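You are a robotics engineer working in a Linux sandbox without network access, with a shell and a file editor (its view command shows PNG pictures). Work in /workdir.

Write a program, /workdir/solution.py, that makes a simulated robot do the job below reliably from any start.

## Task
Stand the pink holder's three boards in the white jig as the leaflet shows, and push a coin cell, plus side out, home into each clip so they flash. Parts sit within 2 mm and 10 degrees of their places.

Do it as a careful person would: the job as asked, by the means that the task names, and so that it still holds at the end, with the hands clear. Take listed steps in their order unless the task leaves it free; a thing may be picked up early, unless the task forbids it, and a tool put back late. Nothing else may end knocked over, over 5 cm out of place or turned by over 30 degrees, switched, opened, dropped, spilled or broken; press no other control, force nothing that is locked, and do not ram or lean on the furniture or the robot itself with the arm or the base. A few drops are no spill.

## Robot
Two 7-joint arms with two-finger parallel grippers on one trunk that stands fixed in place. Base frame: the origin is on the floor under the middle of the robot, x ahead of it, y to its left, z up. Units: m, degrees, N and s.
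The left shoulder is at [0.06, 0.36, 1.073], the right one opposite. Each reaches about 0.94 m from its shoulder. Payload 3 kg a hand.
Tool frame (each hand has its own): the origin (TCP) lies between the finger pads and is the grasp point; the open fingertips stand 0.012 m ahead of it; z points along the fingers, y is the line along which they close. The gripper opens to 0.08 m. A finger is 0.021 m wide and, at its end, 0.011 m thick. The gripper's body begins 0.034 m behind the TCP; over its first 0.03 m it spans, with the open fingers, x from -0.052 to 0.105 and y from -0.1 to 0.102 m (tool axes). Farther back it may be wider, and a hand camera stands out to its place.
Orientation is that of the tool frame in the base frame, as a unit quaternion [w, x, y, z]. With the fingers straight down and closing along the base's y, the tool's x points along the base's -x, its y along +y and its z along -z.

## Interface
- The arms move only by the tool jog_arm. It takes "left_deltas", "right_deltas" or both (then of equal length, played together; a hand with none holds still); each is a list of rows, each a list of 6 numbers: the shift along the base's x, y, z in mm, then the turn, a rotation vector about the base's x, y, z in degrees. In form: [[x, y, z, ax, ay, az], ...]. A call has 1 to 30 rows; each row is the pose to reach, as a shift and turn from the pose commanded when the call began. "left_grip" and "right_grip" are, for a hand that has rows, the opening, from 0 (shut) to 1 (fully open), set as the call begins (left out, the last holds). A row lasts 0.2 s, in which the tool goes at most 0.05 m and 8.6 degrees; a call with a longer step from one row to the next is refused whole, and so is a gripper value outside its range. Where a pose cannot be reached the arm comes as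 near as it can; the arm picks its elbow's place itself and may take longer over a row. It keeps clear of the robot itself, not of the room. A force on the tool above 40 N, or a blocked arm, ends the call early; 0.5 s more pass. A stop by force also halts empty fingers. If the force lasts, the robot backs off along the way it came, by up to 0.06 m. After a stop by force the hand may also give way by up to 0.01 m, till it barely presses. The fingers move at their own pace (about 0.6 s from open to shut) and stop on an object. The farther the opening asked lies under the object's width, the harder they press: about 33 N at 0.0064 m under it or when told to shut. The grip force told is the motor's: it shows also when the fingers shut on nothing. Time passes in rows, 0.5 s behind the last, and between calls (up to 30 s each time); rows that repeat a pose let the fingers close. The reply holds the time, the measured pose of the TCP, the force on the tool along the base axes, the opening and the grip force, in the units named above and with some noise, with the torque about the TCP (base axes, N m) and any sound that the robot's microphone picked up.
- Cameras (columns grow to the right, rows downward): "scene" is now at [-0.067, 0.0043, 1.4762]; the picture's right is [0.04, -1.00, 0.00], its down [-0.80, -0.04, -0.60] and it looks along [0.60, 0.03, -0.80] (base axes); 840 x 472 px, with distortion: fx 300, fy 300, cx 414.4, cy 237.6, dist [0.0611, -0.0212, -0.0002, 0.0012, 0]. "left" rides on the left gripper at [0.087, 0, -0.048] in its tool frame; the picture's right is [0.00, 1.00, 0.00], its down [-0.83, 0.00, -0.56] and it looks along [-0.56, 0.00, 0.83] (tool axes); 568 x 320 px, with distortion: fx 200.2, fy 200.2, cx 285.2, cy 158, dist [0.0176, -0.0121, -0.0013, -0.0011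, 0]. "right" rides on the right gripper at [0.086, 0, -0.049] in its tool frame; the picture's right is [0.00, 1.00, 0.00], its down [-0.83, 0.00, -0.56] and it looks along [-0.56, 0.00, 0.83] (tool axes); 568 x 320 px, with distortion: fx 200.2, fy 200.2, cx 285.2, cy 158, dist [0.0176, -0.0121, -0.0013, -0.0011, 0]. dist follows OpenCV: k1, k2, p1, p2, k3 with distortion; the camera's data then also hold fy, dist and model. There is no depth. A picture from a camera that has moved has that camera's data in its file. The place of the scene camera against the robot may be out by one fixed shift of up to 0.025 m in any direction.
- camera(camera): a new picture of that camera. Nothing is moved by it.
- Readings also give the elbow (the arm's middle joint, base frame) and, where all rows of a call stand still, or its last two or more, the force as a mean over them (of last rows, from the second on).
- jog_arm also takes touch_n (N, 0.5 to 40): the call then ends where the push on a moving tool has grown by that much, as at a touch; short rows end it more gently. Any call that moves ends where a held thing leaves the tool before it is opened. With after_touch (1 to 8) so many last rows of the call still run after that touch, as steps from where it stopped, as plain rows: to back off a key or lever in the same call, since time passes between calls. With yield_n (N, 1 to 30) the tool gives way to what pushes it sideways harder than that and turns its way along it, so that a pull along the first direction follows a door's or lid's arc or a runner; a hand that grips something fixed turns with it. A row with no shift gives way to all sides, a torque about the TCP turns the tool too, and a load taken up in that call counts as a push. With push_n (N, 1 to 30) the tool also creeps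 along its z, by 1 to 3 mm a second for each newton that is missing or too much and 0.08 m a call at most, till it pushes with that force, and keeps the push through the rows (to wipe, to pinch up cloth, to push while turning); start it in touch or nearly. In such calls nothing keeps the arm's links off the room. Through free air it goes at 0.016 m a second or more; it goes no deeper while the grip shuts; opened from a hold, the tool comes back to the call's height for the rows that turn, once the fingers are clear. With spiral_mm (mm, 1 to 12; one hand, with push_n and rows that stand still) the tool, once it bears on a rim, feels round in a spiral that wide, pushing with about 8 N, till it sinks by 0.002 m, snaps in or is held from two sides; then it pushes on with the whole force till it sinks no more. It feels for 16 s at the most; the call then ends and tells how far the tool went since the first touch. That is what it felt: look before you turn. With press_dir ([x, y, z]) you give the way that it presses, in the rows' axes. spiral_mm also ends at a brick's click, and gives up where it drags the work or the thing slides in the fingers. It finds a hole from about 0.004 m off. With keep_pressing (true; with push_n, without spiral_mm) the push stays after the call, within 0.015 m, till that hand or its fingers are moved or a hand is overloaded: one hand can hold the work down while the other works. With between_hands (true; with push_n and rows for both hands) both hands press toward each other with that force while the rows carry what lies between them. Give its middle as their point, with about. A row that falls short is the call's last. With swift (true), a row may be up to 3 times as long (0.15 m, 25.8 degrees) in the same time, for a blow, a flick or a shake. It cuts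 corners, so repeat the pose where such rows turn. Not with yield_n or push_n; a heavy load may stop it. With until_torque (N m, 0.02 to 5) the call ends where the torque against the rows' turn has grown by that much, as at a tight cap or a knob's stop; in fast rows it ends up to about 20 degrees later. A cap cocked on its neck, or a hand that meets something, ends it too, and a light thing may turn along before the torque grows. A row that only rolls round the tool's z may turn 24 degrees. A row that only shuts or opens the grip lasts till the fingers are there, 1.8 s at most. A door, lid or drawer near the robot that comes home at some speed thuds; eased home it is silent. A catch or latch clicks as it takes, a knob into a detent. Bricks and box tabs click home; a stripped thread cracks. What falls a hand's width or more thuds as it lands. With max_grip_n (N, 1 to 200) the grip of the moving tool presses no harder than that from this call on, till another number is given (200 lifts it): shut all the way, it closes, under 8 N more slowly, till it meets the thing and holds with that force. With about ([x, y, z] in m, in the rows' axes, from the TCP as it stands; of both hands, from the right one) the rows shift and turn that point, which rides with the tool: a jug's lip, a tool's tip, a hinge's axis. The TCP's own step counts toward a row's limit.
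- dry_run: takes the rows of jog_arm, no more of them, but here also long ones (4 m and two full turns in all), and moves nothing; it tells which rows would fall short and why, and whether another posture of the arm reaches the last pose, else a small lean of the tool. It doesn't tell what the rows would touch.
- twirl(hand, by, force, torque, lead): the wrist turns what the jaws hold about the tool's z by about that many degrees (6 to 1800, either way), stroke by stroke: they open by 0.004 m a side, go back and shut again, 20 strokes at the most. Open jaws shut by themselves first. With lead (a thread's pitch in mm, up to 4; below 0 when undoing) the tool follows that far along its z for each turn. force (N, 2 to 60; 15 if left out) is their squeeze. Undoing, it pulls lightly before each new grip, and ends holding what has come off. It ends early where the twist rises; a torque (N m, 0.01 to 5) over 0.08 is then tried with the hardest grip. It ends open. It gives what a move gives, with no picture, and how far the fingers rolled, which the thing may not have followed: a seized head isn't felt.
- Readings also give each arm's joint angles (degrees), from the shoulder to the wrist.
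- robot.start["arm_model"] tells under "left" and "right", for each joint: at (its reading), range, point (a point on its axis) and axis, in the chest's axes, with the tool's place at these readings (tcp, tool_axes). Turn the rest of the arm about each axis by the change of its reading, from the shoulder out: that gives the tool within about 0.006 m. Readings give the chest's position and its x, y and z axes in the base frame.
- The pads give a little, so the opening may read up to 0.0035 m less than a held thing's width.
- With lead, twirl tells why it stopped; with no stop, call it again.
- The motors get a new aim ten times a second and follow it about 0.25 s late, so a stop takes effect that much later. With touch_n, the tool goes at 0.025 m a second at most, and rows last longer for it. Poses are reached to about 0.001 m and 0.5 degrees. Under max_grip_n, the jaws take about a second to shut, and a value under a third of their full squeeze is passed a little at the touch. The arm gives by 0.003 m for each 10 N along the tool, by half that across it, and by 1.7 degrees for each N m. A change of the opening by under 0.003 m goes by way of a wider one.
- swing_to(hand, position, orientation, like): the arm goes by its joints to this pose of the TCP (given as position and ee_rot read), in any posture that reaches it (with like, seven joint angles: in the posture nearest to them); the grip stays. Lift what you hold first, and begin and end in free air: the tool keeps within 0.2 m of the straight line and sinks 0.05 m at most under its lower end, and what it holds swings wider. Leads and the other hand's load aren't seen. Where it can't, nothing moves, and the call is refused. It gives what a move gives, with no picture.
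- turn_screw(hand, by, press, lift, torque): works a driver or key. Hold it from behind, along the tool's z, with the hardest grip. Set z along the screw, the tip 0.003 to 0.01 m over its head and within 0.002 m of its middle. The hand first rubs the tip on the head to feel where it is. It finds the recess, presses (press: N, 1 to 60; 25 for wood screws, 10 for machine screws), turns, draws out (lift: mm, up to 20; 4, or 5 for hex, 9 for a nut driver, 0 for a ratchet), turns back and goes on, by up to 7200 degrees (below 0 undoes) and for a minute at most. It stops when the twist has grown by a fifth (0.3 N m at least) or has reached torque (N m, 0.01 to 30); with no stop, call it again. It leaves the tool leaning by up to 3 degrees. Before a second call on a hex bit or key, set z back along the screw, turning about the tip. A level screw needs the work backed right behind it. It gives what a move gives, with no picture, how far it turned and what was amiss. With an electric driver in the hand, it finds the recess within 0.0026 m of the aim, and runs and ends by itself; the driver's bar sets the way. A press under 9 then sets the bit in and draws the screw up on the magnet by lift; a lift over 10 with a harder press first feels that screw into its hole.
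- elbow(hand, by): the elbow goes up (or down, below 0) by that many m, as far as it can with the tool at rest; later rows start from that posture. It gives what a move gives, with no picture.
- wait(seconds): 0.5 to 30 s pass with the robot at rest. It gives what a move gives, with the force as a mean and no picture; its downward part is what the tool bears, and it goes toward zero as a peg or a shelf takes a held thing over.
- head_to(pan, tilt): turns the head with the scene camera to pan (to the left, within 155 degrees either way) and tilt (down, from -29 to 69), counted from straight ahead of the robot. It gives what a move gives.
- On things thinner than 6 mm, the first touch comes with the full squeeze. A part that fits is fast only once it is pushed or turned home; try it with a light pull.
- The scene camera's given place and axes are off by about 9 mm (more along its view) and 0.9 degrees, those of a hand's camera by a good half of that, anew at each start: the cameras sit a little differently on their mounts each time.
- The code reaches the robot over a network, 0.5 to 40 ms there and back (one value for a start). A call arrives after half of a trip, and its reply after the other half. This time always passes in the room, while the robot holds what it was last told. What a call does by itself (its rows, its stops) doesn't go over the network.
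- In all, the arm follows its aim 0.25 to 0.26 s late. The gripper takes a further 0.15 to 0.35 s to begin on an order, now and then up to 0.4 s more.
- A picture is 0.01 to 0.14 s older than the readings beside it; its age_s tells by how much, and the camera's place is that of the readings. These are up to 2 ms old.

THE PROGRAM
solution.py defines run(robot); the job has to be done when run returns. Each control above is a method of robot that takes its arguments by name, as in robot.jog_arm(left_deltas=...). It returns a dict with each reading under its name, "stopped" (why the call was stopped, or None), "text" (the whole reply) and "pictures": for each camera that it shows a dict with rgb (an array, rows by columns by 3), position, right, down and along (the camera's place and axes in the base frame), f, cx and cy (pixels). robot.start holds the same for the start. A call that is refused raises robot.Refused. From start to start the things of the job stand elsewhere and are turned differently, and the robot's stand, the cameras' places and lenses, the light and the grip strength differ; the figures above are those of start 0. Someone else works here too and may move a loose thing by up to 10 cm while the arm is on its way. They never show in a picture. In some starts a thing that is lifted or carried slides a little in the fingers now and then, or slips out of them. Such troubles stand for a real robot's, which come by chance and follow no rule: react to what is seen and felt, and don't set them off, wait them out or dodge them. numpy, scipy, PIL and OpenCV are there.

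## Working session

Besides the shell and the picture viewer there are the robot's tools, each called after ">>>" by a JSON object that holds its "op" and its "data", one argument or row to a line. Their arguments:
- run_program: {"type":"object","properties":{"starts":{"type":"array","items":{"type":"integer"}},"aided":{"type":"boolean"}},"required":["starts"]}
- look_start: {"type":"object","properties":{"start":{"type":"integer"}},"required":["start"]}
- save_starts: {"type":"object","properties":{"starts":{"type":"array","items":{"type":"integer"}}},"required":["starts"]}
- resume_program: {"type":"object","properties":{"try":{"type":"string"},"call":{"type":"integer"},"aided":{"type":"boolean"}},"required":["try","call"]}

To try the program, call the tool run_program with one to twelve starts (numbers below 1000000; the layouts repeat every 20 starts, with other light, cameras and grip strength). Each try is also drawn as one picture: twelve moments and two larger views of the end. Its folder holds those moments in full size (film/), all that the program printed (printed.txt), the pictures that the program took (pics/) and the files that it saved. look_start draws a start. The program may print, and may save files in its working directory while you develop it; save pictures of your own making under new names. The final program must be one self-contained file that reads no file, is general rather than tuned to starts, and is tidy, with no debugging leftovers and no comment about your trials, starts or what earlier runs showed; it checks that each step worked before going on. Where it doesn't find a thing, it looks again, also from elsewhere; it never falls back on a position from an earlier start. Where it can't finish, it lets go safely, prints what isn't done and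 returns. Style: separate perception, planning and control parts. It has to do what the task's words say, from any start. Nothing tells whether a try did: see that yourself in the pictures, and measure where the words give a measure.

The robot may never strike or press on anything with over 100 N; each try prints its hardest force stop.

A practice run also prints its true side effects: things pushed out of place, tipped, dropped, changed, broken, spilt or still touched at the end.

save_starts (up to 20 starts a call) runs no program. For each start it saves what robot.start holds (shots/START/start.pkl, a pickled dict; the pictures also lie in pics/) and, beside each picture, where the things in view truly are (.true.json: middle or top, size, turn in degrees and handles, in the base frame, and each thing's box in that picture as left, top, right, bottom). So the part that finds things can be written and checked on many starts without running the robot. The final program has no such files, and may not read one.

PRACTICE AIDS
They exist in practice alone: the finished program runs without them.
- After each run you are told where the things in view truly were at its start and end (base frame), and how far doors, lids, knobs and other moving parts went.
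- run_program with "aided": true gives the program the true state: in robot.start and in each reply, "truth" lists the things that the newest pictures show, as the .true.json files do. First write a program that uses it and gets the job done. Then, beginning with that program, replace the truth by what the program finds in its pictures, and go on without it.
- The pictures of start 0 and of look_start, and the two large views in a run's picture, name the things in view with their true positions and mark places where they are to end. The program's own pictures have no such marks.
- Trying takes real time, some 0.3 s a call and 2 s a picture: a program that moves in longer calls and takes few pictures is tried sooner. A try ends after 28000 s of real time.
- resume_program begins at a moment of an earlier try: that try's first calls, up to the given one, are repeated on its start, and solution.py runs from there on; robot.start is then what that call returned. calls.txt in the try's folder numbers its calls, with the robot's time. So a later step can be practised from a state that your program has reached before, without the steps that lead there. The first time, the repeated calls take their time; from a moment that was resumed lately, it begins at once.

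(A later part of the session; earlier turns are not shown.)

>>> {"op": "run_program", "data": {
  "starts": [5304,71825,9146,30267,648,412889,77710,2951,860001,13402,56783,999984]
}}

```text
start 5304: the program ran to its end; ended at 480 s after 236 calls; force stops 0; side effects: none; picture: runs/059_start5304/film.png
truly, at the start (base frame, m): flasher board middle [0.36, 0.03, 0.768], turned 0.0 degrees; fresh coin cell middle [0.36, 0.18, 0.768], turned -90.0 degrees; flasher board middle [0.36, -0.009, 0.768], turned -180.0 degrees; fresh coin cell middle [0.36, 0.135, 0.768], turned -90.0 degrees; flasher board middle [0.36, -0.05, 0.768], turned 0.0 degrees; fresh coin cell middle [0.36, 0.09, 0.768], turned -90.0 degrees; leaflet middle [0.594, 0.063, 0.883], turned -89.0 degrees; strip of 14 circuit boards middle [0.772, 0.314, 0.753], turned -93.0 degrees; strip of 13 circuit boards middle [0.766, 0.383, 0.777], turned 74.0 degrees; strip of 13 circuit boards middle [0.787, 0.354, 0.765], turned -94.0 degrees; strip of 13 circuit boards middle [0.785, 0.343, 0.759], turned 88.0 degrees; strip of 11 circuit boards middle [0.745, 0.418, 0.774], turned 87.0 degrees; strip of 14 circuit boards middle [0.792, 0.35, 0.753], turned -92.0 degrees; strip of 14 circuit boards middle [0.779, 0.391, 0.766], turned -91.0 degrees; strip of 14 circuit boards middle [0.79, 0.385, 0.759], turned 91.0 degrees; strip of 14 circuit boards middle [0.771, 0.419, 0.762], turned 94.0 degrees
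truly, at the end (base frame, m): flasher board middle [0.453, 0.121, 0.776], turned -90.0 degrees; fresh coin cell middle [0.452, 0.122, 0.776], turned -90.0 degrees; flasher board middle [0.453, 0.065, 0.776], turned -90.0 degrees; fresh coin cell middle [0.452, 0.066, 0.776], turned -89.0 degrees; flasher board middle [0.453, 0.009, 0.776], turned -90.0 degrees; fresh coin cell middle [0.452, 0.01, 0.776], turned -90.0 degrees; leaflet middle [0.596, 0.062, 0.883], turned -89.0 degrees; plug charger middle [0.565, 0.635, 0.762], turned 105.0 degrees; strip of 9 circuit boards middle [0.714, 0.605, 0.757], turned 107.0 degrees
Done: three boards stand in the jig and flash.

start 71825: the program ran to its end; ended at 499 s after 260 calls; force stops 0; side effects: none; picture: runs/059_start71825/film.png
truly, at the start (base frame, m): flasher board middle [0.36, 0.08, 0.768], turned 0.0 degrees; fresh coin cell middle [0.36, 0.23, 0.768], turned -90.0 degrees; flasher board middle [0.36, 0.041, 0.768], turned -180.0 degrees; fresh coin cell middle [0.36, 0.185, 0.768], turned -90.0 degrees; flasher board middle [0.36, 0.0, 0.768], turned 0.0 degrees; fresh coin cell middle [0.36, 0.14, 0.768], turned -90.0 degrees; leaflet middle [0.621, 0.115, 0.883], turned -90.0 degrees; strip of 14 circuit boards middle [0.772, 0.364, 0.753], turned -93.0 degrees; strip of 13 circuit boards middle [0.766, 0.433, 0.777], turned 74.0 degrees; strip of 11 circuit boards middle [0.744, 0.468, 0.774], turned 87.0 degrees; strip of 13 circuit boards middle [0.787, 0.404, 0.765], turned -94.0 degrees; strip of 13 circuit boards middle [0.785, 0.393, 0.759], turned 88.0 degrees; strip of 14 circuit boards middle [0.779, 0.441, 0.766], turned -91.0 degrees; strip of 14 circuit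 boards middle [0.792, 0.4, 0.753], turned -92.0 degrees; strip of 14 circuit boards middle [0.79, 0.435, 0.759], turned 91.0 degrees; strip of 14 circuit boards middle [0.771, 0.469, 0.762], turned 94.0 degrees
truly, at the end (base frame, m): flasher board middle [0.453, 0.171, 0.776], turned -90.0 degrees; fresh coin cell middle [0.452, 0.172, 0.776], turned -87.0 degrees; flasher board middle [0.453, 0.115, 0.776], turned -90.0 degrees; fresh coin cell middle [0.452, 0.116, 0.777], turned -89.0 degrees; flasher board middle [0.453, 0.06, 0.776], turned -90.0 degrees; fresh coin cell middle [0.452, 0.06, 0.776], turned -89.0 degrees; leaflet middle [0.621, 0.115, 0.883], turned -90.0 degrees; plug charger middle [0.565, 0.685, 0.762], turned 105.0 degrees; strip of 9 circuit boards middle [0.714, 0.655, 0.757], turned 107.0 degrees
Done: three boards stand in the jig and flash.

start 9146: the program ran to its end; ended at 570 s after 296 calls; force stops 0; side effects: none; picture: runs/059_start9146/film.png
truly, at the start (base frame, m): flasher board middle [0.31, -0.07, 0.768], turned 0.0 degrees; fresh coin cell middle [0.31, 0.08, 0.768], turned -90.0 degrees; flasher board middle [0.31, -0.109, 0.768], turned -180.0 degrees; fresh coin cell middle [0.31, 0.035, 0.768], turned -90.0 degrees; flasher board middle [0.31, -0.15, 0.768], turned 0.0 degrees; fresh coin cell middle [0.31, -0.01, 0.768], turned -90.0 degrees; leaflet middle [0.571, -0.035, 0.883], turned -90.0 degrees
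truly, at the end (base frame, m): flasher board middle [0.403, 0.022, 0.776], turned -90.0 degrees; fresh coin cell middle [0.402, 0.022, 0.776], turned -88.0 degrees; flasher board middle [0.403, -0.035, 0.776], turned -90.0 degrees; fresh coin cell middle [0.402, -0.034, 0.777], turned -90.0 degrees; flasher board middle [0.403, -0.091, 0.776], turned -90.0 degrees; fresh coin cell middle [0.403, -0.09, 0.776], turned -90.0 degrees; leaflet middle [0.571, -0.035, 0.883], turned -90.0 degrees; plug charger middle [0.515, 0.535, 0.762], turned 105.0 degrees; strip of 9 circuit boards middle [0.664, 0.505, 0.757], turned 107.0 degrees; strip of 9 circuit boards middle [0.68, 0.435, 0.753], turned 100.0 degrees; strip of 11 circuit boards middle [0.699, 0.433, 0.766], turned 120.0 degrees; strip of 8 circuit boards middle [0.695, 0.468, 0.757], turned -77.0 degrees; strip of 12 circuit boards middle [0.69, 0.489, 0.753], turned -77.0 degrees; strip of 10 circuit boards middle [0.699, 0.442, 0.759], turned -78.0 degrees; strip of 11 circuit boards middle [0.695, 0.318, 0.774], turned 87.0 degrees; strip of 14 circuit boards middle [0.723, 0.349, 0.767], turned -82.0 degrees
Done: three boards stand in the jig and flash.

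start 30267: the program ran to its end; ended at 463 s after 244 calls; force stops 0; side effects: none; picture: runs/059_start30267/film.png
truly, at the start (base frame, m): fresh coin cell middle [0.31, 0.185, 0.768], turned -90.0 degrees; fresh coin cell middle [0.31, 0.14, 0.768], turned -90.0 degrees; leaflet middle [0.571, 0.115, 0.883], turned -90.0 degrees; strip of 14 circuit boards middle [0.722, 0.364, 0.753], turned -93.0 degrees; strip of 13 circuit boards middle [0.716, 0.433, 0.777], turned 74.0 degrees; strip of 13 circuit boards middle [0.737, 0.404, 0.765], turned -94.0 degrees; strip of 13 circuit boards middle [0.735, 0.393, 0.759], turned 88.0 degrees; strip of 11 circuit boards middle [0.695, 0.468, 0.774], turned 87.0 degrees; strip of 14 circuit boards middle [0.729, 0.44, 0.766], turned -91.0 degrees; strip of 14 circuit boards middle [0.743, 0.4, 0.753], turned -92.0 degrees; strip of 14 circuit boards middle [0.74, 0.435, 0.759], turned 91.0 degrees; strip of 14 circuit boards middle [0.721, 0.469, 0.762], turned 94.0 degrees; strip of 15 circuit boards middle [0.742, 0.442, 0.753], turned -89.0 degrees; strip of 14 circuit boards middle [0.723, 0.499, 0.767], turned -82.0 degrees; strip of 15 circuit boards middle [0.742, 0.479, 0.754], turned -87.0 degrees; strip of 15 circuit boards middle [0.731, 0.502, 0.759], turned -87.0 degrees
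truly, at the end (base frame, m): flasher board middle [0.403, 0.171, 0.776], turned -90.0 degrees; fresh coin cell middle [0.402, 0.172, 0.776], turned -88.0 degrees; flasher board middle [0.403, 0.115, 0.776], turned -90.0 degrees; fresh coin cell middle [0.402, 0.116, 0.776], turned -89.0 degrees; flasher board middle [0.403, 0.059, 0.776], turned -90.0 degrees; fresh coin cell middle [0.402, 0.06, 0.776], turned -88.0 degrees; leaflet middle [0.571, 0.115, 0.883], turned -90.0 degrees; plug charger middle [0.515, 0.685, 0.762], turned 105.0 degrees; strip of 9 circuit boards middle [0.664, 0.654, 0.757], turned 107.0 degrees; strip of 9 circuit boards middle [0.68, 0.584, 0.753], turned 100.0 degrees; strip of 11 circuit boards middle [0.699, 0.583, 0.766], turned 120.0 degrees; strip of 8 circuit boards middle [0.695, 0.618, 0.757], turned -77.0 degrees; strip of 10 circuit boards middle [0.699, 0.591, 0.759], turned -78.0 degrees; strip of 12 circuit boards middle [0.69, 0.639, 0.753], turned -77.0 degrees; strip of 11 circuit boards middle [0.695, 0.468, 0.774], turned 87.0 degrees; strip of 14 circuit boards middle [0.723, 0.499, 0.767], turned -82.0 degrees
Done: three boards stand in the jig and flash.

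start 648: the program ran to its end; ended at 477 s after 248 calls; force stops 0; side effects: none; picture: runs/059_start648/film.png
truly, at the start (base frame, m): flasher board middle [0.36, 0.13, 0.768], turned 0.0 degrees; fresh coin cell middle [0.36, 0.28, 0.768], turned -90.0 degrees; flasher board middle [0.36, 0.091, 0.768], turned -180.0 degrees; fresh coin cell middle [0.36, 0.235, 0.768], turned -90.0 degrees; flasher board middle [0.36, 0.05, 0.768], turned 0.0 degrees; fresh coin cell middle [0.36, 0.19, 0.768], turned -90.0 degrees; leaflet middle [0.621, 0.165, 0.883], turned -90.0 degrees; strip of 11 circuit boards middle [0.744, 0.518, 0.774], turned 87.0 degrees; strip of 13 circuit boards middle [0.766, 0.483, 0.777], turned 74.0 degrees; strip of 14 circuit boards middle [0.772, 0.414, 0.753], turned -93.0 degrees; strip of 13 circuit boards middle [0.787, 0.454, 0.765], turned -94.0 degrees; strip of 14 circuit boards middle [0.779, 0.491, 0.766], turned -91.0 degrees; strip of 13 circuit boards middle [0.785, 0.443, 0.759], turned 88.0 degrees; strip of 14 circuit boards middle [0.771, 0.519, 0.762], turned 94.0 degrees; strip of 14 circuit boards middle [0.792, 0.45, 0.753], turned -92.0 degrees; strip of 14 circuit boards middle [0.79, 0.485, 0.759], turned 91.0 degrees
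truly, at the end (base frame, m): flasher board middle [0.453, 0.221, 0.776], turned -90.0 degrees; fresh coin cell middle [0.452, 0.221, 0.776], turned -88.0 degrees; flasher board middle [0.453, 0.165, 0.776], turned -90.0 degrees; fresh coin cell middle [0.452, 0.166, 0.776], turned -90.0 degrees; flasher board middle [0.453, 0.109, 0.776], turned -90.0 degrees; fresh coin cell middle [0.452, 0.11, 0.776], turned -88.0 degrees; leaflet middle [0.621, 0.165, 0.883], turned -90.0 degrees; plug charger middle [0.565, 0.735, 0.762], turned 105.0 degrees; strip of 9 circuit boards middle [0.714, 0.705, 0.757], turned 107.0 degrees
Done: three boards stand in the jig and flash.

start 412889: the program ran to its end; ended at 484 s after 247 calls; force stops 0; side effects: none; picture: runs/059_start412889/film.png
truly, at the start (base frame, m): flasher board middle [0.31, -0.02, 0.768], turned 0.0 degrees; fresh coin cell middle [0.31, 0.13, 0.768], turned -90.0 degrees; flasher board middle [0.31, -0.06, 0.768], turned -180.0 degrees; fresh coin cell middle [0.31, 0.085, 0.768], turned -90.0 degrees; flasher board middle [0.31, -0.1, 0.768], turned 0.0 degrees; fresh coin cell middle [0.31, 0.04, 0.768], turned -90.0 degrees; leaflet middle [0.571, 0.015, 0.883], turned -90.0 degrees; strip of 14 circuit boards middle [0.722, 0.264, 0.753], turned -93.0 degrees; strip of 13 circuit boards middle [0.716, 0.333, 0.777], turned 74.0 degrees; strip of 11 circuit boards middle [0.695, 0.368, 0.774], turned 87.0 degrees; strip of 13 circuit boards middle [0.737, 0.304, 0.765], turned -94.0 degrees; strip of 13 circuit boards middle [0.735, 0.293, 0.759], turned 88.0 degrees; strip of 14 circuit boards middle [0.729, 0.34, 0.766], turned -91.0 degrees; strip of 14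 circuit boards middle [0.743, 0.3, 0.753], turned -92.0 degrees; strip of 14 circuit boards middle [0.74, 0.335, 0.759], turned 91.0 degrees; strip of 14 circuit boards middle [0.721, 0.369, 0.762], turned 94.0 degrees
truly, at the end (base frame, m): flasher board middle [0.403, 0.071, 0.776], turned -90.0 degrees; fresh coin cell middle [0.402, 0.072, 0.776], turned -90.0 degrees; flasher board middle [0.403, 0.015, 0.776], turned -90.0 degrees; fresh coin cell middle [0.402, 0.016, 0.776], turned -88.0 degrees; flasher board middle [0.403, -0.041, 0.776], turned -90.0 degrees; fresh coin cell middle [0.402, -0.04, 0.776], turned -88.0 degrees; leaflet middle [0.571, 0.015, 0.883], turned -90.0 degrees; plug charger middle [0.515, 0.585, 0.762], turned 105.0 degrees; strip of 9 circuit boards middle [0.664, 0.554, 0.757], turned 107.0 degrees; strip of 9 circuit boards middle [0.68, 0.484, 0.753], turned 100.0 degrees; strip of 11 circuit boards middle [0.699, 0.483, 0.766], turned 120.0 degrees; strip of 8 circuit boards middle [0.695, 0.518, 0.757], turned -77.0 degrees; strip of 12 circuit boards middle [0.69, 0.539, 0.753], turned -77.0 degrees; strip of 10 circuit boards middle [0.699, 0.491, 0.759], turned -78.0 degrees; strip of 11 circuit boards middle [0.695, 0.368, 0.774], turned 87.0 degrees; strip of 14 circuit boards middle [0.723, 0.399, 0.767], turned -82.0 degrees
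Done: three boards stand in the jig and flash.

start 77710: the program ran to its end; ended at 469 s after 248 calls; force stops 0; side effects: none; picture: runs/059_start77710/film.png
truly, at the start (base frame, m): fresh coin cell middle [0.31, 0.18, 0.768], turned -90.0 degrees; fresh coin cell middle [0.31, 0.135, 0.768], turned -90.0 degrees; flasher board middle [0.31, -0.05, 0.768], turned 0.0 degrees; fresh coin cell middle [0.31, 0.09, 0.768], turned -90.0 degrees; leaflet middle [0.571, 0.065, 0.883], turned -90.0 degrees; strip of 14 circuit boards middle [0.722, 0.314, 0.753], turned -93.0 degrees; strip of 13 circuit boards middle [0.716, 0.383, 0.777], turned 74.0 degrees; strip of 13 circuit boards middle [0.737, 0.354, 0.765], turned -94.0 degrees; strip of 13 circuit boards middle [0.735, 0.343, 0.759], turned 88.0 degrees; strip of 11 circuit boards middle [0.695, 0.418, 0.774], turned 87.0 degrees; strip of 14 circuit boards middle [0.742, 0.35, 0.753], turned -92.0 degrees; strip of 14 circuit boards middle [0.729, 0.391, 0.766], turned -91.0 degrees; strip of 14 circuit boards middle [0.74, 0.385, 0.759], turned 91.0 degrees; strip of 15 circuit boards middle [0.742, 0.392, 0.753], turned -89.0 degrees; strip of 14 circuit boards middle [0.721, 0.419, 0.762], turned 94.0 degrees; strip of 14 circuit boards middle [0.723, 0.449, 0.767], turned -82.0 degrees
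truly, at the end (base frame, m): flasher board middle [0.403, 0.122, 0.776], turned -90.0 degrees; fresh coin cell middle [0.402, 0.122, 0.776], turned -88.0 degrees; flasher board middle [0.403, 0.065, 0.776], turned -90.0 degrees; fresh coin cell middle [0.402, 0.066, 0.776], turned -90.0 degrees; flasher board middle [0.403, 0.009, 0.776], turned -90.0 degrees; fresh coin cell middle [0.402, 0.01, 0.776], turned -89.0 degrees; leaflet middle [0.571, 0.065, 0.883], turned -90.0 degrees; plug charger middle [0.515, 0.635, 0.762], turned 105.0 degrees; strip of 9 circuit boards middle [0.664, 0.605, 0.757], turned 107.0 degrees; strip of 9 circuit boards middle [0.68, 0.535, 0.753], turned 100.0 degrees; strip of 11 circuit boards middle [0.699, 0.533, 0.766], turned 120.0 degrees; strip of 8 circuit boards middle [0.695, 0.568, 0.757], turned -77.0 degrees; strip of 10 circuit boards middle [0.699, 0.542, 0.759], turned -78.0 degrees; strip of 12 circuit boards middle [0.69, 0.589, 0.753], turned -77.0 degrees; strip of 11 circuit boards middle [0.695, 0.418, 0.774], turned 87.0 degrees; strip of 14 circuit boards middle [0.723, 0.449, 0.767], turned -82.0 degrees
Done: three boards stand in the jig and flash.

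start 2951: the program ran to its end; ended at 518 s after 261 calls; force stops 0; side effects: none; picture: runs/059_start2951/film.png
truly, at the start (base frame, m): flasher board middle [0.31, 0.08, 0.768], turned 0.0 degrees; fresh coin cell middle [0.31, 0.23, 0.768], turned -90.0 degrees; flasher board middle [0.31, 0.04, 0.768], turned -180.0 degrees; fresh coin cell middle [0.31, 0.185, 0.768], turned -90.0 degrees; flasher board middle [0.31, 0.0, 0.768], turned 0.0 degrees; fresh coin cell middle [0.31, 0.14, 0.768], turned -90.0 degrees; leaflet middle [0.571, 0.115, 0.883], turned -90.0 degrees; strip of 11 circuit boards middle [0.695, 0.468, 0.774], turned 87.0 degrees; strip of 13 circuit boards middle [0.716, 0.433, 0.777], turned 74.0 degrees; strip of 14 circuit boards middle [0.722, 0.364, 0.753], turned -93.0 degrees; strip of 13 circuit boards middle [0.737, 0.404, 0.765], turned -94.0 degrees; strip of 13 circuit boards middle [0.735, 0.393, 0.759], turned 88.0 degrees; strip of 14 circuit boards middle [0.729, 0.44, 0.766], turned -91.0 degrees; strip of 14 circuit boards middle [0.721, 0.469, 0.762], turned 94.0 degrees; strip of 14 circuit boards middle [0.743, 0.4, 0.753], turned -92.0 degrees; strip of 14 circuit boards middle [0.74, 0.435, 0.759], turned 91.0 degrees
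truly, at the end (base frame, m): flasher board middle [0.403, 0.171, 0.776], turned -90.0 degrees; fresh coin cell middle [0.402, 0.171, 0.776], turned -89.0 degrees; flasher board middle [0.403, 0.115, 0.776], turned -90.0 degrees; fresh coin cell middle [0.402, 0.116, 0.776], turned -87.0 degrees; flasher board middle [0.403, 0.059, 0.776], turned -90.0 degrees; fresh coin cell middle [0.402, 0.06, 0.776], turned -90.0 degrees; leaflet middle [0.571, 0.115, 0.883], turned -90.0 degrees; plug charger middle [0.515, 0.685, 0.762], turned 105.0 degrees; strip of 9 circuit boards middle [0.664, 0.654, 0.757], turned 107.0 degrees; strip of 9 circuit boards middle [0.68, 0.584, 0.753], turned 100.0 degrees; strip of 11 circuit boards middle [0.699, 0.583, 0.766], turned 120.0 degrees; strip of 8 circuit boards middle [0.695, 0.618, 0.757], turned -77.0 degrees; strip of 10 circuit boards middle [0.699, 0.591, 0.759], turned -78.0 degrees; strip of 12 circuit boards middle [0.69, 0.639, 0.753], turned -77.0 degrees; strip of 11 circuit boards middle [0.695, 0.468, 0.774], turned 87.0 degrees; strip of 14 circuit boards middle [0.723, 0.499, 0.767], turned -82.0 degrees
Done: three boards stand in the jig and flash.

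start 860001: the program ran to its end; ended at 481 s after 234 calls; force stops 0; side effects: none; picture: runs/059_start860001/film.png
truly, at the start (base frame, m): fresh coin cell middle [0.41, 0.18, 0.768], turned -90.0 degrees; fresh coin cell middle [0.41, 0.135, 0.768], turned -90.0 degrees; flasher board middle [0.41, -0.05, 0.768], turned 0.0 degrees; leaflet middle [0.675, 0.062, 0.883], turned -92.0 degrees; strip of 13 circuit boards middle [0.816, 0.383, 0.777], turned 74.0 degrees; strip of 14 circuit boards middle [0.822, 0.314, 0.753], turned -93.0 degrees; strip of 11 circuit boards middle [0.795, 0.418, 0.774], turned 87.0 degrees; strip of 13 circuit boards middle [0.837, 0.354, 0.765], turned -94.0 degrees; strip of 13 circuit boards middle [0.835, 0.343, 0.759], turned 88.0 degrees; strip of 14 circuit boards middle [0.829, 0.391, 0.766], turned -91.0 degrees; strip of 14 circuit boards middle [0.842, 0.35, 0.753], turned -92.0 degrees; strip of 14 circuit boards middle [0.84, 0.385, 0.759], turned 91.0 degrees; strip of 14 circuit boards middle [0.821, 0.419, 0.762], turned 94.0 degrees; strip of 15 circuit boards middle [0.842, 0.392, 0.753], turned -89.0 degrees; strip of 14 circuit boards middle [0.823, 0.449, 0.767], turned -82.0 degrees; strip of 15 circuit boards middle [0.842, 0.429, 0.754], turned -87.0 degrees
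truly, at the end (base frame, m): flasher board middle [0.503, 0.121, 0.776], turned -90.0 degrees; fresh coin cell middle [0.502, 0.121, 0.776], turned -88.0 degrees; flasher board middle [0.503, 0.065, 0.776], turned -90.0 degrees; fresh coin cell middle [0.502, 0.066, 0.776], turned -88.0 degrees; flasher board middle [0.503, 0.009, 0.776], turned -90.0 degrees; fresh coin cell middle [0.502, 0.01, 0.776], turned -89.0 degrees; leaflet middle [0.675, 0.062, 0.883], turned -92.0 degrees; plug charger middle [0.615, 0.635, 0.762], turned 105.0 degrees
Done: three boards stand in the jig and flash.

start 13402: the program ran to its end; ended at 458 s after 248 calls; force stops 0; side effects: none; picture: runs/059_start13402/film.png
truly, at the start (base frame, m): flasher board middle [0.31, 0.03, 0.768], turned 0.0 degrees; fresh coin cell middle [0.31, 0.18, 0.768], turned -90.0 degrees; flasher board middle [0.31, -0.009, 0.768], turned -180.0 degrees; fresh coin cell middle [0.31, 0.135, 0.768], turned -90.0 degrees; flasher board middle [0.31, -0.05, 0.768], turned 0.0 degrees; fresh coin cell middle [0.31, 0.09, 0.768], turned -90.0 degrees; leaflet middle [0.556, 0.061, 0.883], turned -91.0 degrees; strip of 14 circuit boards middle [0.722, 0.314, 0.753], turned -93.0 degrees; strip of 13 circuit boards middle [0.716, 0.383, 0.777], turned 74.0 degrees; strip of 13 circuit boards middle [0.737, 0.354, 0.765], turned -94.0 degrees; strip of 13 circuit boards middle [0.735, 0.343, 0.759], turned 88.0 degrees; strip of 11 circuit boards middle [0.695, 0.418, 0.774], turned 87.0 degrees; strip of 14 circuit boards middle [0.742, 0.35, 0.753], turned -92.0 degrees; strip of 14 circuit boards middle [0.729, 0.391, 0.766], turned -91.0 degrees; strip of 14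 circuit boards middle [0.74, 0.385, 0.759], turned 91.0 degrees; strip of 14 circuit boards middle [0.721, 0.419, 0.762], turned 94.0 degrees
truly, at the end (base frame, m): flasher board middle [0.403, 0.122, 0.776], turned -90.0 degrees; fresh coin cell middle [0.402, 0.122, 0.776], turned -89.0 degrees; flasher board middle [0.403, 0.065, 0.776], turned -90.0 degrees; fresh coin cell middle [0.402, 0.066, 0.776], turned -90.0 degrees; flasher board middle [0.403, 0.009, 0.776], turned -90.0 degrees; fresh coin cell middle [0.402, 0.01, 0.776], turned -89.0 degrees; leaflet middle [0.556, 0.061, 0.883], turned -91.0 degrees; plug charger middle [0.515, 0.635, 0.762], turned 105.0 degrees; strip of 9 circuit boards middle [0.664, 0.605, 0.757], turned 107.0 degrees; strip of 9 circuit boards middle [0.68, 0.535, 0.753], turned 100.0 degrees; strip of 11 circuit boards middle [0.699, 0.533, 0.766], turned 120.0 degrees; strip of 8 circuit boards middle [0.695, 0.568, 0.757], turned -77.0 degrees; strip of 10 circuit boards middle [0.699, 0.542, 0.759], turned -78.0 degrees; strip of 12 circuit boards middle [0.69, 0.589, 0.753], turned -77.0 degrees; strip of 11 circuit boards middle [0.695, 0.418, 0.774], turned 87.0 degrees; strip of 14 circuit boards middle [0.723, 0.449, 0.767], turned -82.0 degrees
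Done: three boards stand in the jig and flash.

start 56783: the program ran to its end; ended at 501 s after 253 calls; force stops 0; side effects: none; picture: runs/059_start56783/film.png
truly, at the start (base frame, m): flasher board middle [0.31, 0.03, 0.768], turned 0.0 degrees; fresh coin cell middle [0.31, 0.18, 0.768], turned -90.0 degrees; flasher board middle [0.31, -0.009, 0.768], turned -180.0 degrees; fresh coin cell middle [0.31, 0.135, 0.768], turned -90.0 degrees; flasher board middle [0.31, -0.05, 0.768], turned 0.0 degrees; fresh coin cell middle [0.31, 0.09, 0.768], turned -90.0 degrees; leaflet middle [0.556, 0.061, 0.883], turned -91.0 degrees; strip of 13 circuit boards middle [0.716, 0.383, 0.777], turned 74.0 degrees; strip of 11 circuit boards middle [0.695, 0.418, 0.774], turned 87.0 degrees; strip of 13 circuit boards middle [0.737, 0.354, 0.765], turned -94.0 degrees; strip of 14 circuit boards middle [0.722, 0.314, 0.753], turned -93.0 degrees; strip of 14 circuit boards middle [0.729, 0.391, 0.766], turned -91.0 degrees; strip of 13 circuit boards middle [0.735, 0.343, 0.759], turned 88.0 degrees; strip of 14 circuit boards middle [0.742, 0.35, 0.753], turned -92.0 degrees; strip of 14 circuit boards middle [0.74, 0.385, 0.759], turned 91.0 degrees; strip of 14 circuit boards middle [0.721, 0.419, 0.762], turned 94.0 degrees
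truly, at the end (base frame, m): flasher board middle [0.403, 0.121, 0.776], turned -90.0 degrees; fresh coin cell middle [0.402, 0.122, 0.776], turned -90.0 degrees; flasher board middle [0.403, 0.065, 0.776], turned -90.0 degrees; fresh coin cell middle [0.402, 0.066, 0.776], turned -90.0 degrees; flasher board middle [0.403, 0.009, 0.776], turned -90.0 degrees; fresh coin cell middle [0.402, 0.01, 0.776], turned -90.0 degrees; leaflet middle [0.556, 0.061, 0.883], turned -91.0 degrees; plug charger middle [0.515, 0.635, 0.762], turned 105.0 degrees; strip of 9 circuit boards middle [0.664, 0.605, 0.757], turned 107.0 degrees; strip of 9 circuit boards middle [0.68, 0.535, 0.753], turned 100.0 degrees; strip of 12 circuit boards middle [0.69, 0.589, 0.753], turned -77.0 degrees; strip of 11 circuit boards middle [0.699, 0.533, 0.766], turned 120.0 degrees; strip of 8 circuit boards middle [0.695, 0.568, 0.757], turned -77.0 degrees; strip of 10 circuit boards middle [0.699, 0.542, 0.759], turned -78.0 degrees; strip of 11 circuit boards middle [0.695, 0.418, 0.774], turned 87.0 degrees
Done: three boards stand in the jig and flash.

start 999984: the program ran to its end; ended at 489 s after 299 calls; force stops 1, the hardest at 40 N; side effects: none; picture: runs/059_start999984/film.png
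truly, at the start (base frame, m): fresh coin cell middle [0.36, 0.18, 0.768], turned -90.0 degrees; fresh coin cell middle [0.36, 0.135, 0.768], turned -90.0 degrees; flasher board middle [0.36, -0.05, 0.768], turned 0.0 degrees; fresh coin cell middle [0.36, 0.09, 0.768], turned -90.0 degrees; leaflet middle [0.594, 0.063, 0.883], turned -89.0 degrees; strip of 13 circuit boards middle [0.766, 0.383, 0.777], turned 74.0 degrees; strip of 11 circuit boards middle [0.745, 0.418, 0.774], turned 87.0 degrees; strip of 14 circuit boards middle [0.772, 0.314, 0.753], turned -93.0 degrees; strip of 13 circuit boards middle [0.787, 0.354, 0.765], turned -94.0 degrees; strip of 13 circuit boards middle [0.785, 0.343, 0.759], turned 88.0 degrees; strip of 14 circuit boards middle [0.779, 0.391, 0.766], turned -91.0 degrees; strip of 14 circuit boards middle [0.771, 0.419, 0.762], turned 94.0 degrees; strip of 14 circuit boards middle [0.792, 0.35, 0.753], turned -92.0 degrees; parts tray middle [0.81, -0.01, 0.767], turned 87.0 degrees; strip of 14 circuit boards middle [0.79, 0.385, 0.759], turned 91.0 degrees; strip of 14 circuit boards middle [0.773, 0.449, 0.767], turned -82.0 degrees
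truly, at the end (base frame, m): flasher board middle [0.453, 0.121, 0.776], turned -90.0 degrees; fresh coin cell middle [0.452, 0.122, 0.776], turned -89.0 degrees; flasher board middle [0.453, 0.065, 0.776], turned -90.0 degrees; fresh coin cell middle [0.374, 0.052, 0.76], turned 141.0 degrees; flasher board middle [0.453, 0.009, 0.776], turned -90.0 degrees; fresh coin cell middle [0.452, 0.01, 0.776], turned -89.0 degrees; leaflet middle [0.595, 0.062, 0.883], turned -89.0 degrees; plug charger middle [0.565, 0.635, 0.762], turned 105.0 degrees; strip of 9 circuit boards middle [0.714, 0.605, 0.757], turned 107.0 degrees
Not done: middle cell (stopped in row 6 (right hand): the force on the tool passed its limit at 40 N (the readings are from after the stop); then it does not show in its pocket).
```

```bash
cd /workdir; md5sum solution.py; ls runs/059_start999984; cat runs/059_start999984/printed.txt; wc -l runs/059_start999984/calls.txt; cut -c1-260 runs/059_start999984/calls.txt | sed -n 1,140p
```

```text
2f8eafdbd2bf8404d69809527087062a  solution.py
calls.txt
film
film.png
pics
printed.txt
solution.py
Not done: middle cell (stopped in row 6 (right hand): the force on the tool passed its limit at 40 N (the readings are from after the stop); then it does not show in its pocket).
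299 runs/059_start999984/calls.txt
1 2.4 s jog_arm
2 4.9 s jog_arm
3 4.9 s camera
4 6.4 s jog_arm
5 6.5 s camera
6 8.0 s jog_arm
7 8.0 s camera
8 9.7 s jog_arm
9 9.8 s camera
10 12.1 s jog_arm
11 12.1 s camera
12 15.4 s jog_arm
13 15.4 s camera
14 18.8 s jog_arm
15 18.8 s camera
16 20.9 s jog_arm
17 20.9 s camera
18 22.9 s jog_arm
19 27.2 s jog_arm
20 27.2 s camera
21 30.5 s jog_arm
22 30.5 s camera
23 38.2 s jog_arm
24 38.2 s camera
25 41.2 s jog_arm
26 42.8 s jog_arm
27 43.7 s jog_arm
28 44.6 s jog_arm
29 45.5 s jog_arm
30 46.4 s jog_arm
31 48.9 s jog_arm
32 50.4 s jog_arm
33 53.5 s jog_arm
34 55.4 s jog_arm
35 56.7 s jog_arm
36 57.6 s jog_arm
37 58.5 s jog_arm
38 59.5 s jog_arm
39 60.4 s jog_arm
40 62.7 s jog_arm
41 64.2 s jog_arm
42 65.7 s jog_arm
43 68.0 s jog_arm
44 69.2 s jog_arm
45 72.5 s jog_arm
46 72.5 s camera
47 75.9 s jog_arm
48 75.9 s camera
49 77.7 s jog_arm
50 82.0 s jog_arm
51 82.0 s camera
52 85.0 s jog_arm
53 86.5 s jog_arm
54 87.4 s jog_arm
55 88.4 s jog_arm
56 89.3 s jog_arm
57 90.2 s jog_arm
58 92.9 s jog_arm
59 94.4 s jog_arm
60 97.3 s jog_arm
61 99.2 s jog_arm
62 100.5 s jog_arm
63 101.5 s jog_arm
64 102.4 s jog_arm
65 104.5 s jog_arm
66 106.0 s jog_arm
67 107.5 s jog_arm
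68 109.4 s jog_arm
69 110.5 s jog_arm
70 113.9 s jog_arm
71 113.9 s camera
72 117.3 s jog_arm
73 117.3 s camera
74 120.3 s jog_arm
75 121.8 s jog_arm
76 122.7 s jog_arm
77 123.6 s jog_arm
78 124.5 s jog_arm
79 125.4 s jog_arm
80 128.2 s jog_arm
81 129.7 s jog_arm
82 132.6 s jog_arm
83 134.7 s jog_arm
84 136.0 s jog_arm
85 136.9 s jog_arm
86 137.8 s jog_arm
87 138.8 s jog_arm
88 139.7 s jog_arm
89 141.8 s jog_arm
90 143.3 s jog_arm
91 144.4 s jog_arm
92 145.3 s jog_arm
93 146.2 s jog_arm
94 148.3 s jog_arm
95 149.9 s jog_arm
96 151.4 s jog_arm
97 153.5 s jog_arm
98 154.6 s jog_arm
99 157.9 s jog_arm
100 157.9 s camera
101 160.1 s jog_arm
102 160.1 s camera
103 163.4 s jog_arm
104 164.9 s jog_arm
105 167.4 s jog_arm
106 168.9 s jog_arm
107 170.2 s jog_arm
108 171.7 s jog_arm
109 172.7 s jog_arm
110 173.6 s jog_arm
111 174.5 s jog_arm
112 175.4 s jog_arm
113 176.3 s jog_arm
114 178.0 s jog_arm
115 179.9 s jog_arm
116 181.9 s jog_arm
117 183.4 s jog_arm
118 186.5 s jog_arm
119 188.8 s jog_arm
120 195.9 s jog_arm
121 198.4 s jog_arm
122 200.8 s jog_arm
123 201.9 s jog_arm
124 202.8 s jog_arm
125 209.9 s jog_arm
126 212.4 s jog_arm
127 214.8 s jog_arm
128 215.9 s jog_arm
129 223.0 s jog_arm
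130 225.5 s jog_arm
131 227.6 s jog_arm
132 228.7 s jog_arm
133 235.9 s jog_arm
134 238.0 s jog_arm
135 240.1 s jog_arm
136 241.2 s jog_arm
137 242.1 s jog_arm
138 243.0 s jog_arm
139 244.0 s jog_arm
140 244.9 s jog_arm
```

```bash
cd /workdir; cat dev/p4_act.py
```

```text
# ======================================================================================
# Control
# ======================================================================================

FULL_GRIP = 200
PINCH_GRIP = 5
OPEN = 80.0
HOME_GAP = 26.2         # between the pinching fingers when a cell is home


class Hand:
    """One arm, driven to poses in the base frame."""

    def __init__(self, robot, side):
        self.robot, self.side, self.reply = robot, side, robot.start
        self.aim = self.pose
        self.mount = np.zeros(6)

    def reading(self, name):
        return np.array(self.reply[f'{self.side}_{name}'], float)

    @property
    def pose(self):
        rotation = Rotation.from_quat(np.roll(self.reading('ee_rot'), -1))
        return Frame(1000 * self.reading('position'), rotation.as_matrix())

    @property
    def gap(self):
        return 1000 * float(self.reading('finger_gap'))

    @property
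    def force(self):
        return self.reading('mean force' if f'{self.side}_mean force' in self.reply else 'ft_force')

    def move(self, goal=None, gap=None, step=40.0, hold=0, **limits):
        """Goes straight to a pose and stays for some rows. False if the robot stopped on the way."""
        goal = goal or self.aim
        while True:
            way = np.r_[goal.origin - self.aim.origin,
                        Rotation.from_matrix(goal.axes @ self.aim.axes.T).as_rotvec(degrees=True)]
            needed = int(np.ceil(max(np.linalg.norm(way[:3]) / step, np.linalg.norm(way[3:]) / 8, 1)))
            rows = np.outer(np.arange(1, min(needed, 30 - hold) + 1) / needed, way)
            orders = {f'{self.side}_deltas': rows.tolist() + [rows[-1].tolist()] * hold}
            if gap is not None:
                orders[f'{self.side}_grip'] = min(gap / OPEN, 1.0)
            try:
                self.reply = self.robot.jog_arm(**orders, **limits)
            except self.robot.Refused as refusal:
                raise Trouble(refusal) from refusal
            if self.reply['stopped']:
                log('stopped', self.reply['stopped'], self.force)  #DEV
                self.aim = self.pose
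                return False
            self.aim = Frame(self.aim.origin + rows[-1, :3], turn(rows[-1, 3:], 1) @ self.aim.axes)
            if len(rows) == needed:
                return True

    def carry(self, goal, **options):
        """A move that nothing should stop."""
        if not self.move(goal, **options):
            raise Trouble(self.reply['stopped'].split(';')[0])

    def travel(self, goal, gap=None, hold=0):
        """A long move through free air. Wide turns of the wrist go by the middle of its range."""
        middle = turn(Z, 45) @ FINGERS_DOWN
        start, end = (Rotation.from_matrix(pose.axes @ middle.T).as_rotvec(degrees=True)[2]
                      for pose in (self.aim, goal))
        if abs(end - start) > 150:
            self.carry(Frame((self.aim.origin + goal.origin) / 2, middle), gap=gap)
        self.carry(goal, gap=gap, hold=hold)

    def settle(self, goal, step=5.0, tolerance=0.5):
        """Goes to a pose and takes out the error that friction in the joints leaves."""
        for _ in range(5):
            self.carry(goal, step=step, hold=1)
            error = self.pose.origin - goal.origin
            if abs(error).max() < tolerance:
                return
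            self.aim = self.aim.shifted(0.55 * np.clip(error, -2, 2))

    def shut(self, force=FULL_GRIP):
        self.move(gap=0, hold=8, max_grip_n=force)

    def open(self, gap):
        for _ in range(3):
            self.move(gap=gap, hold=4)
            if self.gap > gap - 1.5:
                return
        raise Trouble('the fingers do not open')

    def put_down(self, height, gap):
        """Sinks to this height or to a touch, lets go and rises again."""
        start = self.aim
        self.move(start.shifted((height - start.origin[2]) * Z), step=2, touch_n=5)
        self.open(gap)
        self.move(start.shifted(20 * Z), step=10)

    def look(self, pose=None):
        if pose is not None:
            self.travel(pose, gap=OPEN, hold=2)
        return View(self.robot.camera(camera=self.side)['pictures'][self.side], self.mount)


# ---- Finding the work

def scene_views(robot):
    yield View(robot.start['pictures']['scene'])
    for pan, tilt in ((0, 55), (25, 50), (-25, 50), (0, 35), (50, 45), (-50, 45)):
        robot.head_to(pan=pan, tilt=tilt)
        yield View(robot.camera(camera='scene')['pictures']['scene'])


def search_holder(robot, hand, idle):
    """Rough place of the holder: seen from the head, then confirmed by the hand from high up."""
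    for view in scene_views(robot):
        found = find_holder(view, USUAL_TABLE_HEIGHT)
        if found is None or not (200 < found[0] < 650 and -450 < found[1] < 300):
            continue
        rough = Frame.on_table(*found, USUAL_TABLE_HEIGHT)
        idle.travel(parking_pose(rough))
        for pose in high_poses(rough):
            closer = find_holder(hand.look(pose), USUAL_TABLE_HEIGHT)
            log('rough', found, closer)  #DEV
            if closer is not None and np.linalg.norm((closer - found)[:2]) < 70:
                return Frame.on_table(*closer, USUAL_TABLE_HEIGHT)
    raise Trouble('the holder is nowhere to be seen within reach')


def survey(hand, rough):
    """Measures holder, jig and the hand camera's mount."""
    table = rough.origin[2]
    problem = Trouble('holder and jig do not show together')
    for pose in overview_poses(rough):
        overview = hand.look(pose)
        holder, jig = find_holder(overview, table), find_jig(overview, table)
        log('overview', holder, jig)  #DEV
        if holder is None or jig is None or np.linalg.norm(holder[:2] - rough.origin[:2]) > 30:
            continue
        views = [hand.look(pose) for pose in survey_poses(Frame.on_table(*holder, table))]
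        try:
            return fit_site([overview] + views, holder, jig, table)
        except Trouble as trouble:
            problem = trouble
    raise problem


# ---- Taking parts from the holder

@dataclass
class Kind:
    """How to see which way round a part lies in its pocket, and how to hold it."""
    face_poses: Callable
    shows_mark: Callable
    grip_pose: Callable
    opening: float
    held_gaps: tuple

    def fits(self, gap):
        return self.held_gaps[0] < gap < self.held_gaps[1]


BOARD = Kind(board_face_poses, shows_clip, board_grip_pose, 16.0, (3.5, 7.5))
CELL = Kind(cell_face_poses, shows_plus, cell_grip_pose, 12.0, (0.8, 3.5))


def find_grip(hand, holder, pocket, kind):
    for side, pose in kind.face_poses(holder, pocket):
        if kind.shows_mark(hand.look(pose), holder, pocket, side):
            return kind.grip_pose(holder, pocket, side)
    raise Trouble('it does not show in its pocket')


def take(hand, grip, kind):
    hand.travel(drawn_back(grip, LIFT), gap=kind.opening)
    hand.settle(grip, step=10)
    hand.shut()
    inhand(hand, 'grip')  #DEV
    if not kind.fits(hand.gap):
        hand.open(kind.opening)
        raise Trouble('the fingers did not get hold of it')
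    hand.carry(drawn_back(grip, LIFT), step=10, hold=1)
    if not kind.fits(hand.gap):
        raise Trouble('it slipped from the fingers')


def back_out(hand, grip, kind):
    """Rises clear. Whatever the fingers may still hold goes back into the pocket, which sets it straight."""
    hand.move(drawn_back(hand.aim, 25), step=5, hold=1)
    if hand.gap < kind.held_gaps[1]:
        try:
            hand.travel(drawn_back(grip, LIFT))
            hand.settle(drawn_back(grip, 18))
        finally:
            hand.put_down(grip.origin[2] + 2, kind.opening)


def transfer(hand, holder, pocket, kind, deliver):
    """Takes a part from its pocket and delivers it, starting afresh after a mishap."""
    mishaps = []
    while len(mishaps) < 3:
        try:
            grip = find_grip(hand, holder, pocket, kind)
        except Trouble as trouble:
            mishaps.append(trouble)
            break
        try:
            take(hand, grip, kind)
            deliver()
            return
        except Trouble as trouble:
            log('mishap', trouble)  #DEV
            mishaps.append(trouble)
            back_out(hand, grip, kind)
    raise Trouble('; then '.join(map(str, mishaps)))


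# ---- Standing a board

def seen_seated(hand, jig, slot):
    return any(is_seated(hand.look(pose), standing(jig, slot)) for pose in seat_check_poses(jig, slot))


def lower_board(hand, jig, slot):
    """Feels the board down into the grooves. Where it catches, it rises and comes down a little aside."""
    along = 0.0
    for across in (0.0, -0.8, 0.8, -0.4, -1.6, 1.6, 0.4):
        hand.settle(board_set_pose(jig, slot, 15, across, along))
        inhand(hand, 'over')  #DEV
        for height in (7.5, 5.5, 3.5):
            hand.carry(board_set_pose(jig, slot, height, across, along), step=1.5, hold=3)
            push = hand.force @ jig.axes
            log('down', height, across, along, hand.pose.origin - hand.aim.origin, push)  #DEV
            if push[2] > 3.5:
                break
        else:
            return
        along += np.clip(0.5 * push[1], -0.8, 0.8)
    raise Trouble('it does not go into the slot')


def set_board(hand, jig, slot):
    # The last stretch is slow: the leaflet may have been put within the gripper's sweep.
    hand.travel(board_set_pose(jig, slot, 26, across=-35))
    hand.carry(board_set_pose(jig, slot, 26), step=5)
    lower_board(hand, jig, slot)
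    hand.open(BOARD.opening)
    hand.carry(board_set_pose(jig, slot, 26), step=10)
    placed(hand, standing(jig, slot), 'stood')  #DEV
    if not seen_seated(hand, jig, slot):
        # Taken up again, the board can be set straight in its pocket.
        hand.travel(board_set_pose(jig, slot, 35), gap=40)
        hand.move(board_set_pose(jig, slot, 4), step=3, touch_n=4)
        hand.shut()
        inhand(hand, 'regrip')  #DEV
        raise Trouble('it did not sit down in the slot')


# ---- Fitting a cell

def feed_cell(hand, board):
    """Lays the cell against the board's face, slides it into the clip's mouth and leaves it there."""
    hand.travel(cell_feed_pose(board, 38, 3))
    hand.settle(cell_feed_pose(board, 22, 3))
    inhand(hand, 'over')  #DEV
    if not CELL.fits(hand.gap):
        raise Trouble('it slipped from the fingers')
    hand.carry(cell_feed_pose(board, 22, -0.4), hold=1)
    hand.carry(cell_feed_pose(board, 17, -0.4), step=1)
    for clearance in (0.7, 1.6, -0.6, -1.4, 0.7):
        hand.carry(cell_feed_pose(board, 14, clearance), step=1, hold=3)
        short = (hand.pose.origin - hand.aim.origin) @ board.axes @ CLIP_MOUTH
        push = hand.force @ board.axes @ CLIP_MOUTH
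        log('in', clearance, short, push)  #DEV
        if short < 2 or push < 3:
            break
    else:
        hand.carry(cell_feed_pose(board, 24, 1), step=2)
        raise Trouble("it does not go into the clip's mouth")
    if clearance != 0.7:
        hand.carry(cell_feed_pose(board, 14, 0.7), hold=1)
    hand.open(8)
    hand.carry(drawn_back(hand.aim, 22), step=5)


def stroke(hand, board, gap, standoff):
    """Pinches cell and board together and rolls the finger down the cell's rim.

    Gives the gap reached between the fingers, which tells how far the cell still stands out,
    or None if the finger came too high on the rim to roll down it.
    """
    hand.settle(pinch_pose(board, gap, stroke_start_level(gap), standoff), tolerance=0.7)
    hand.shut(PINCH_GRIP)
    pinched, reached = hand.gap, None
    if pinched > HOME_GAP - 2.4:
        hand.move(pinch_pose(board, pinched - 1.5, -0.5, standoff), step=0.5, hold=2)
        reached = hand.gap
    log('stroke', pinched, hand.gap, hand.force)  #DEV
    hand.open(max(hand.gap, HOME_GAP) + 7)
    return reached


def press_cell(hand, board, standoff):
    """Works the cell in till two strokes have found it home."""
    gap, strokes_at_home = 31.0, 0
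    hand.travel(drawn_back(pinch_pose(board, gap, stroke_start_level(gap), standoff), 35), gap=43)
    placed(hand, board, 'rest')  #DEV
    try:
        for _ in range(12):
            reached = stroke(hand, board, gap, standoff)
            gap = HOME_GAP - 0.5 if reached is None else max(reached, HOME_GAP - 0.5)
            if reached is not None and reached < HOME_GAP + 0.5:
                strokes_at_home += 1
            if strokes_at_home == 2:
                return
        raise Trouble('it does not go home')
    finally:
        hand.move(drawn_back(hand.aim, 40), step=10)
        placed(hand, board, 'home')  #DEV


def seen_flashing(hand, jig, slots):
    """Those of the slots whose board is seen both lit and dark, in pictures at uneven intervals."""
    hand.travel(lamp_check_pose(jig), gap=OPEN, hold=2)
    levels = []
    for count in range(24):
        view = hand.look()
        levels.append([lamp_redness(view, standing(jig, slot)) for slot in slots])
        blinks = np.ptp(levels, axis=0) > 0.15
        if blinks.all():
            break
        hand.robot.wait(seconds=0.5 + 0.618 * count % 1)
    log('lamps', np.array(levels).T)  #DEV
    return [slot for slot, blink in zip(slots, blinks) if blink]


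def make_flash(hand, jig, slot):
    problem = Trouble('the board does not flash')
    for standoff in (1.4, 1.9, 0.8):
        try:
            press_cell(hand, standing(jig, slot), standoff)
            if seen_flashing(hand, jig, [slot]):
                return
        except Trouble as trouble:
            log('mishap', trouble)  #DEV
            problem = trouble
    raise problem


# ---- The job

def work(robot, hand, undone):
    """Does the job, striking from undone what has been seen to be done and noting why the rest is not."""
    site = survey(hand, search_holder(robot, hand, Hand(robot, 'left')))
    hand.mount = site.mount
    keep(site)  #DEV
    holder, jig = site.holder, site.jig

    for name, pocket, slot in zip(SLOT_NAMES, BOARD_POCKETS, SLOTS):
        try:
            transfer(hand, holder, pocket, BOARD, lambda: set_board(hand, jig, slot))
            del undone[f'{name} board']
        except Trouble as trouble:
            undone[f'{name} board'] = trouble

    for name, pocket, slot in zip(SLOT_NAMES, CELL_POCKETS, SLOTS):
        try:
            if f'{name} board' in undone:
                raise Trouble('its board does not stand')
            transfer(hand, holder, pocket, CELL, lambda: feed_cell(hand, standing(jig, slot)))
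            make_flash(hand, jig, slot)
            del undone[f'{name} cell']
        except Trouble as trouble:
            undone[f'{name} cell'] = trouble

    flashing = seen_flashing(hand, jig, SLOTS)
    for name, slot in zip(SLOT_NAMES, SLOTS):
        if slot not in flashing:
            undone.setdefault(f'{name} cell', 'its board does not flash at the end')
        if not seen_seated(hand, jig, slot):
            undone.setdefault(f'{name} board', 'it is not seated at the end')


def retire(hand):
    """Rises clear of the work, a little toward the robot."""
    rise = USUAL_TABLE_HEIGHT + SAFE_HEIGHT - hand.aim.origin[2]
    hand.move(hand.aim.shifted(max(rise, 0) * (Z - 0.2 * X)))


def run(robot):
    robot = spy(robot)  #DEV
    hand = Hand(robot, 'right')
    undone = {f'{name} {part}': 'not begun' for part in ('board', 'cell') for name in SLOT_NAMES}
    try:
        work(robot, hand, undone)
    except (Trouble, robot.Refused) as trouble:
        print(f'Stopped: {trouble}.')
    retire(hand)
    for part, reason in undone.items():
        print(f'Not done: {part} ({reason}).')
    if not undone:
        print('Done: three boards stand in the jig and flash.')
```

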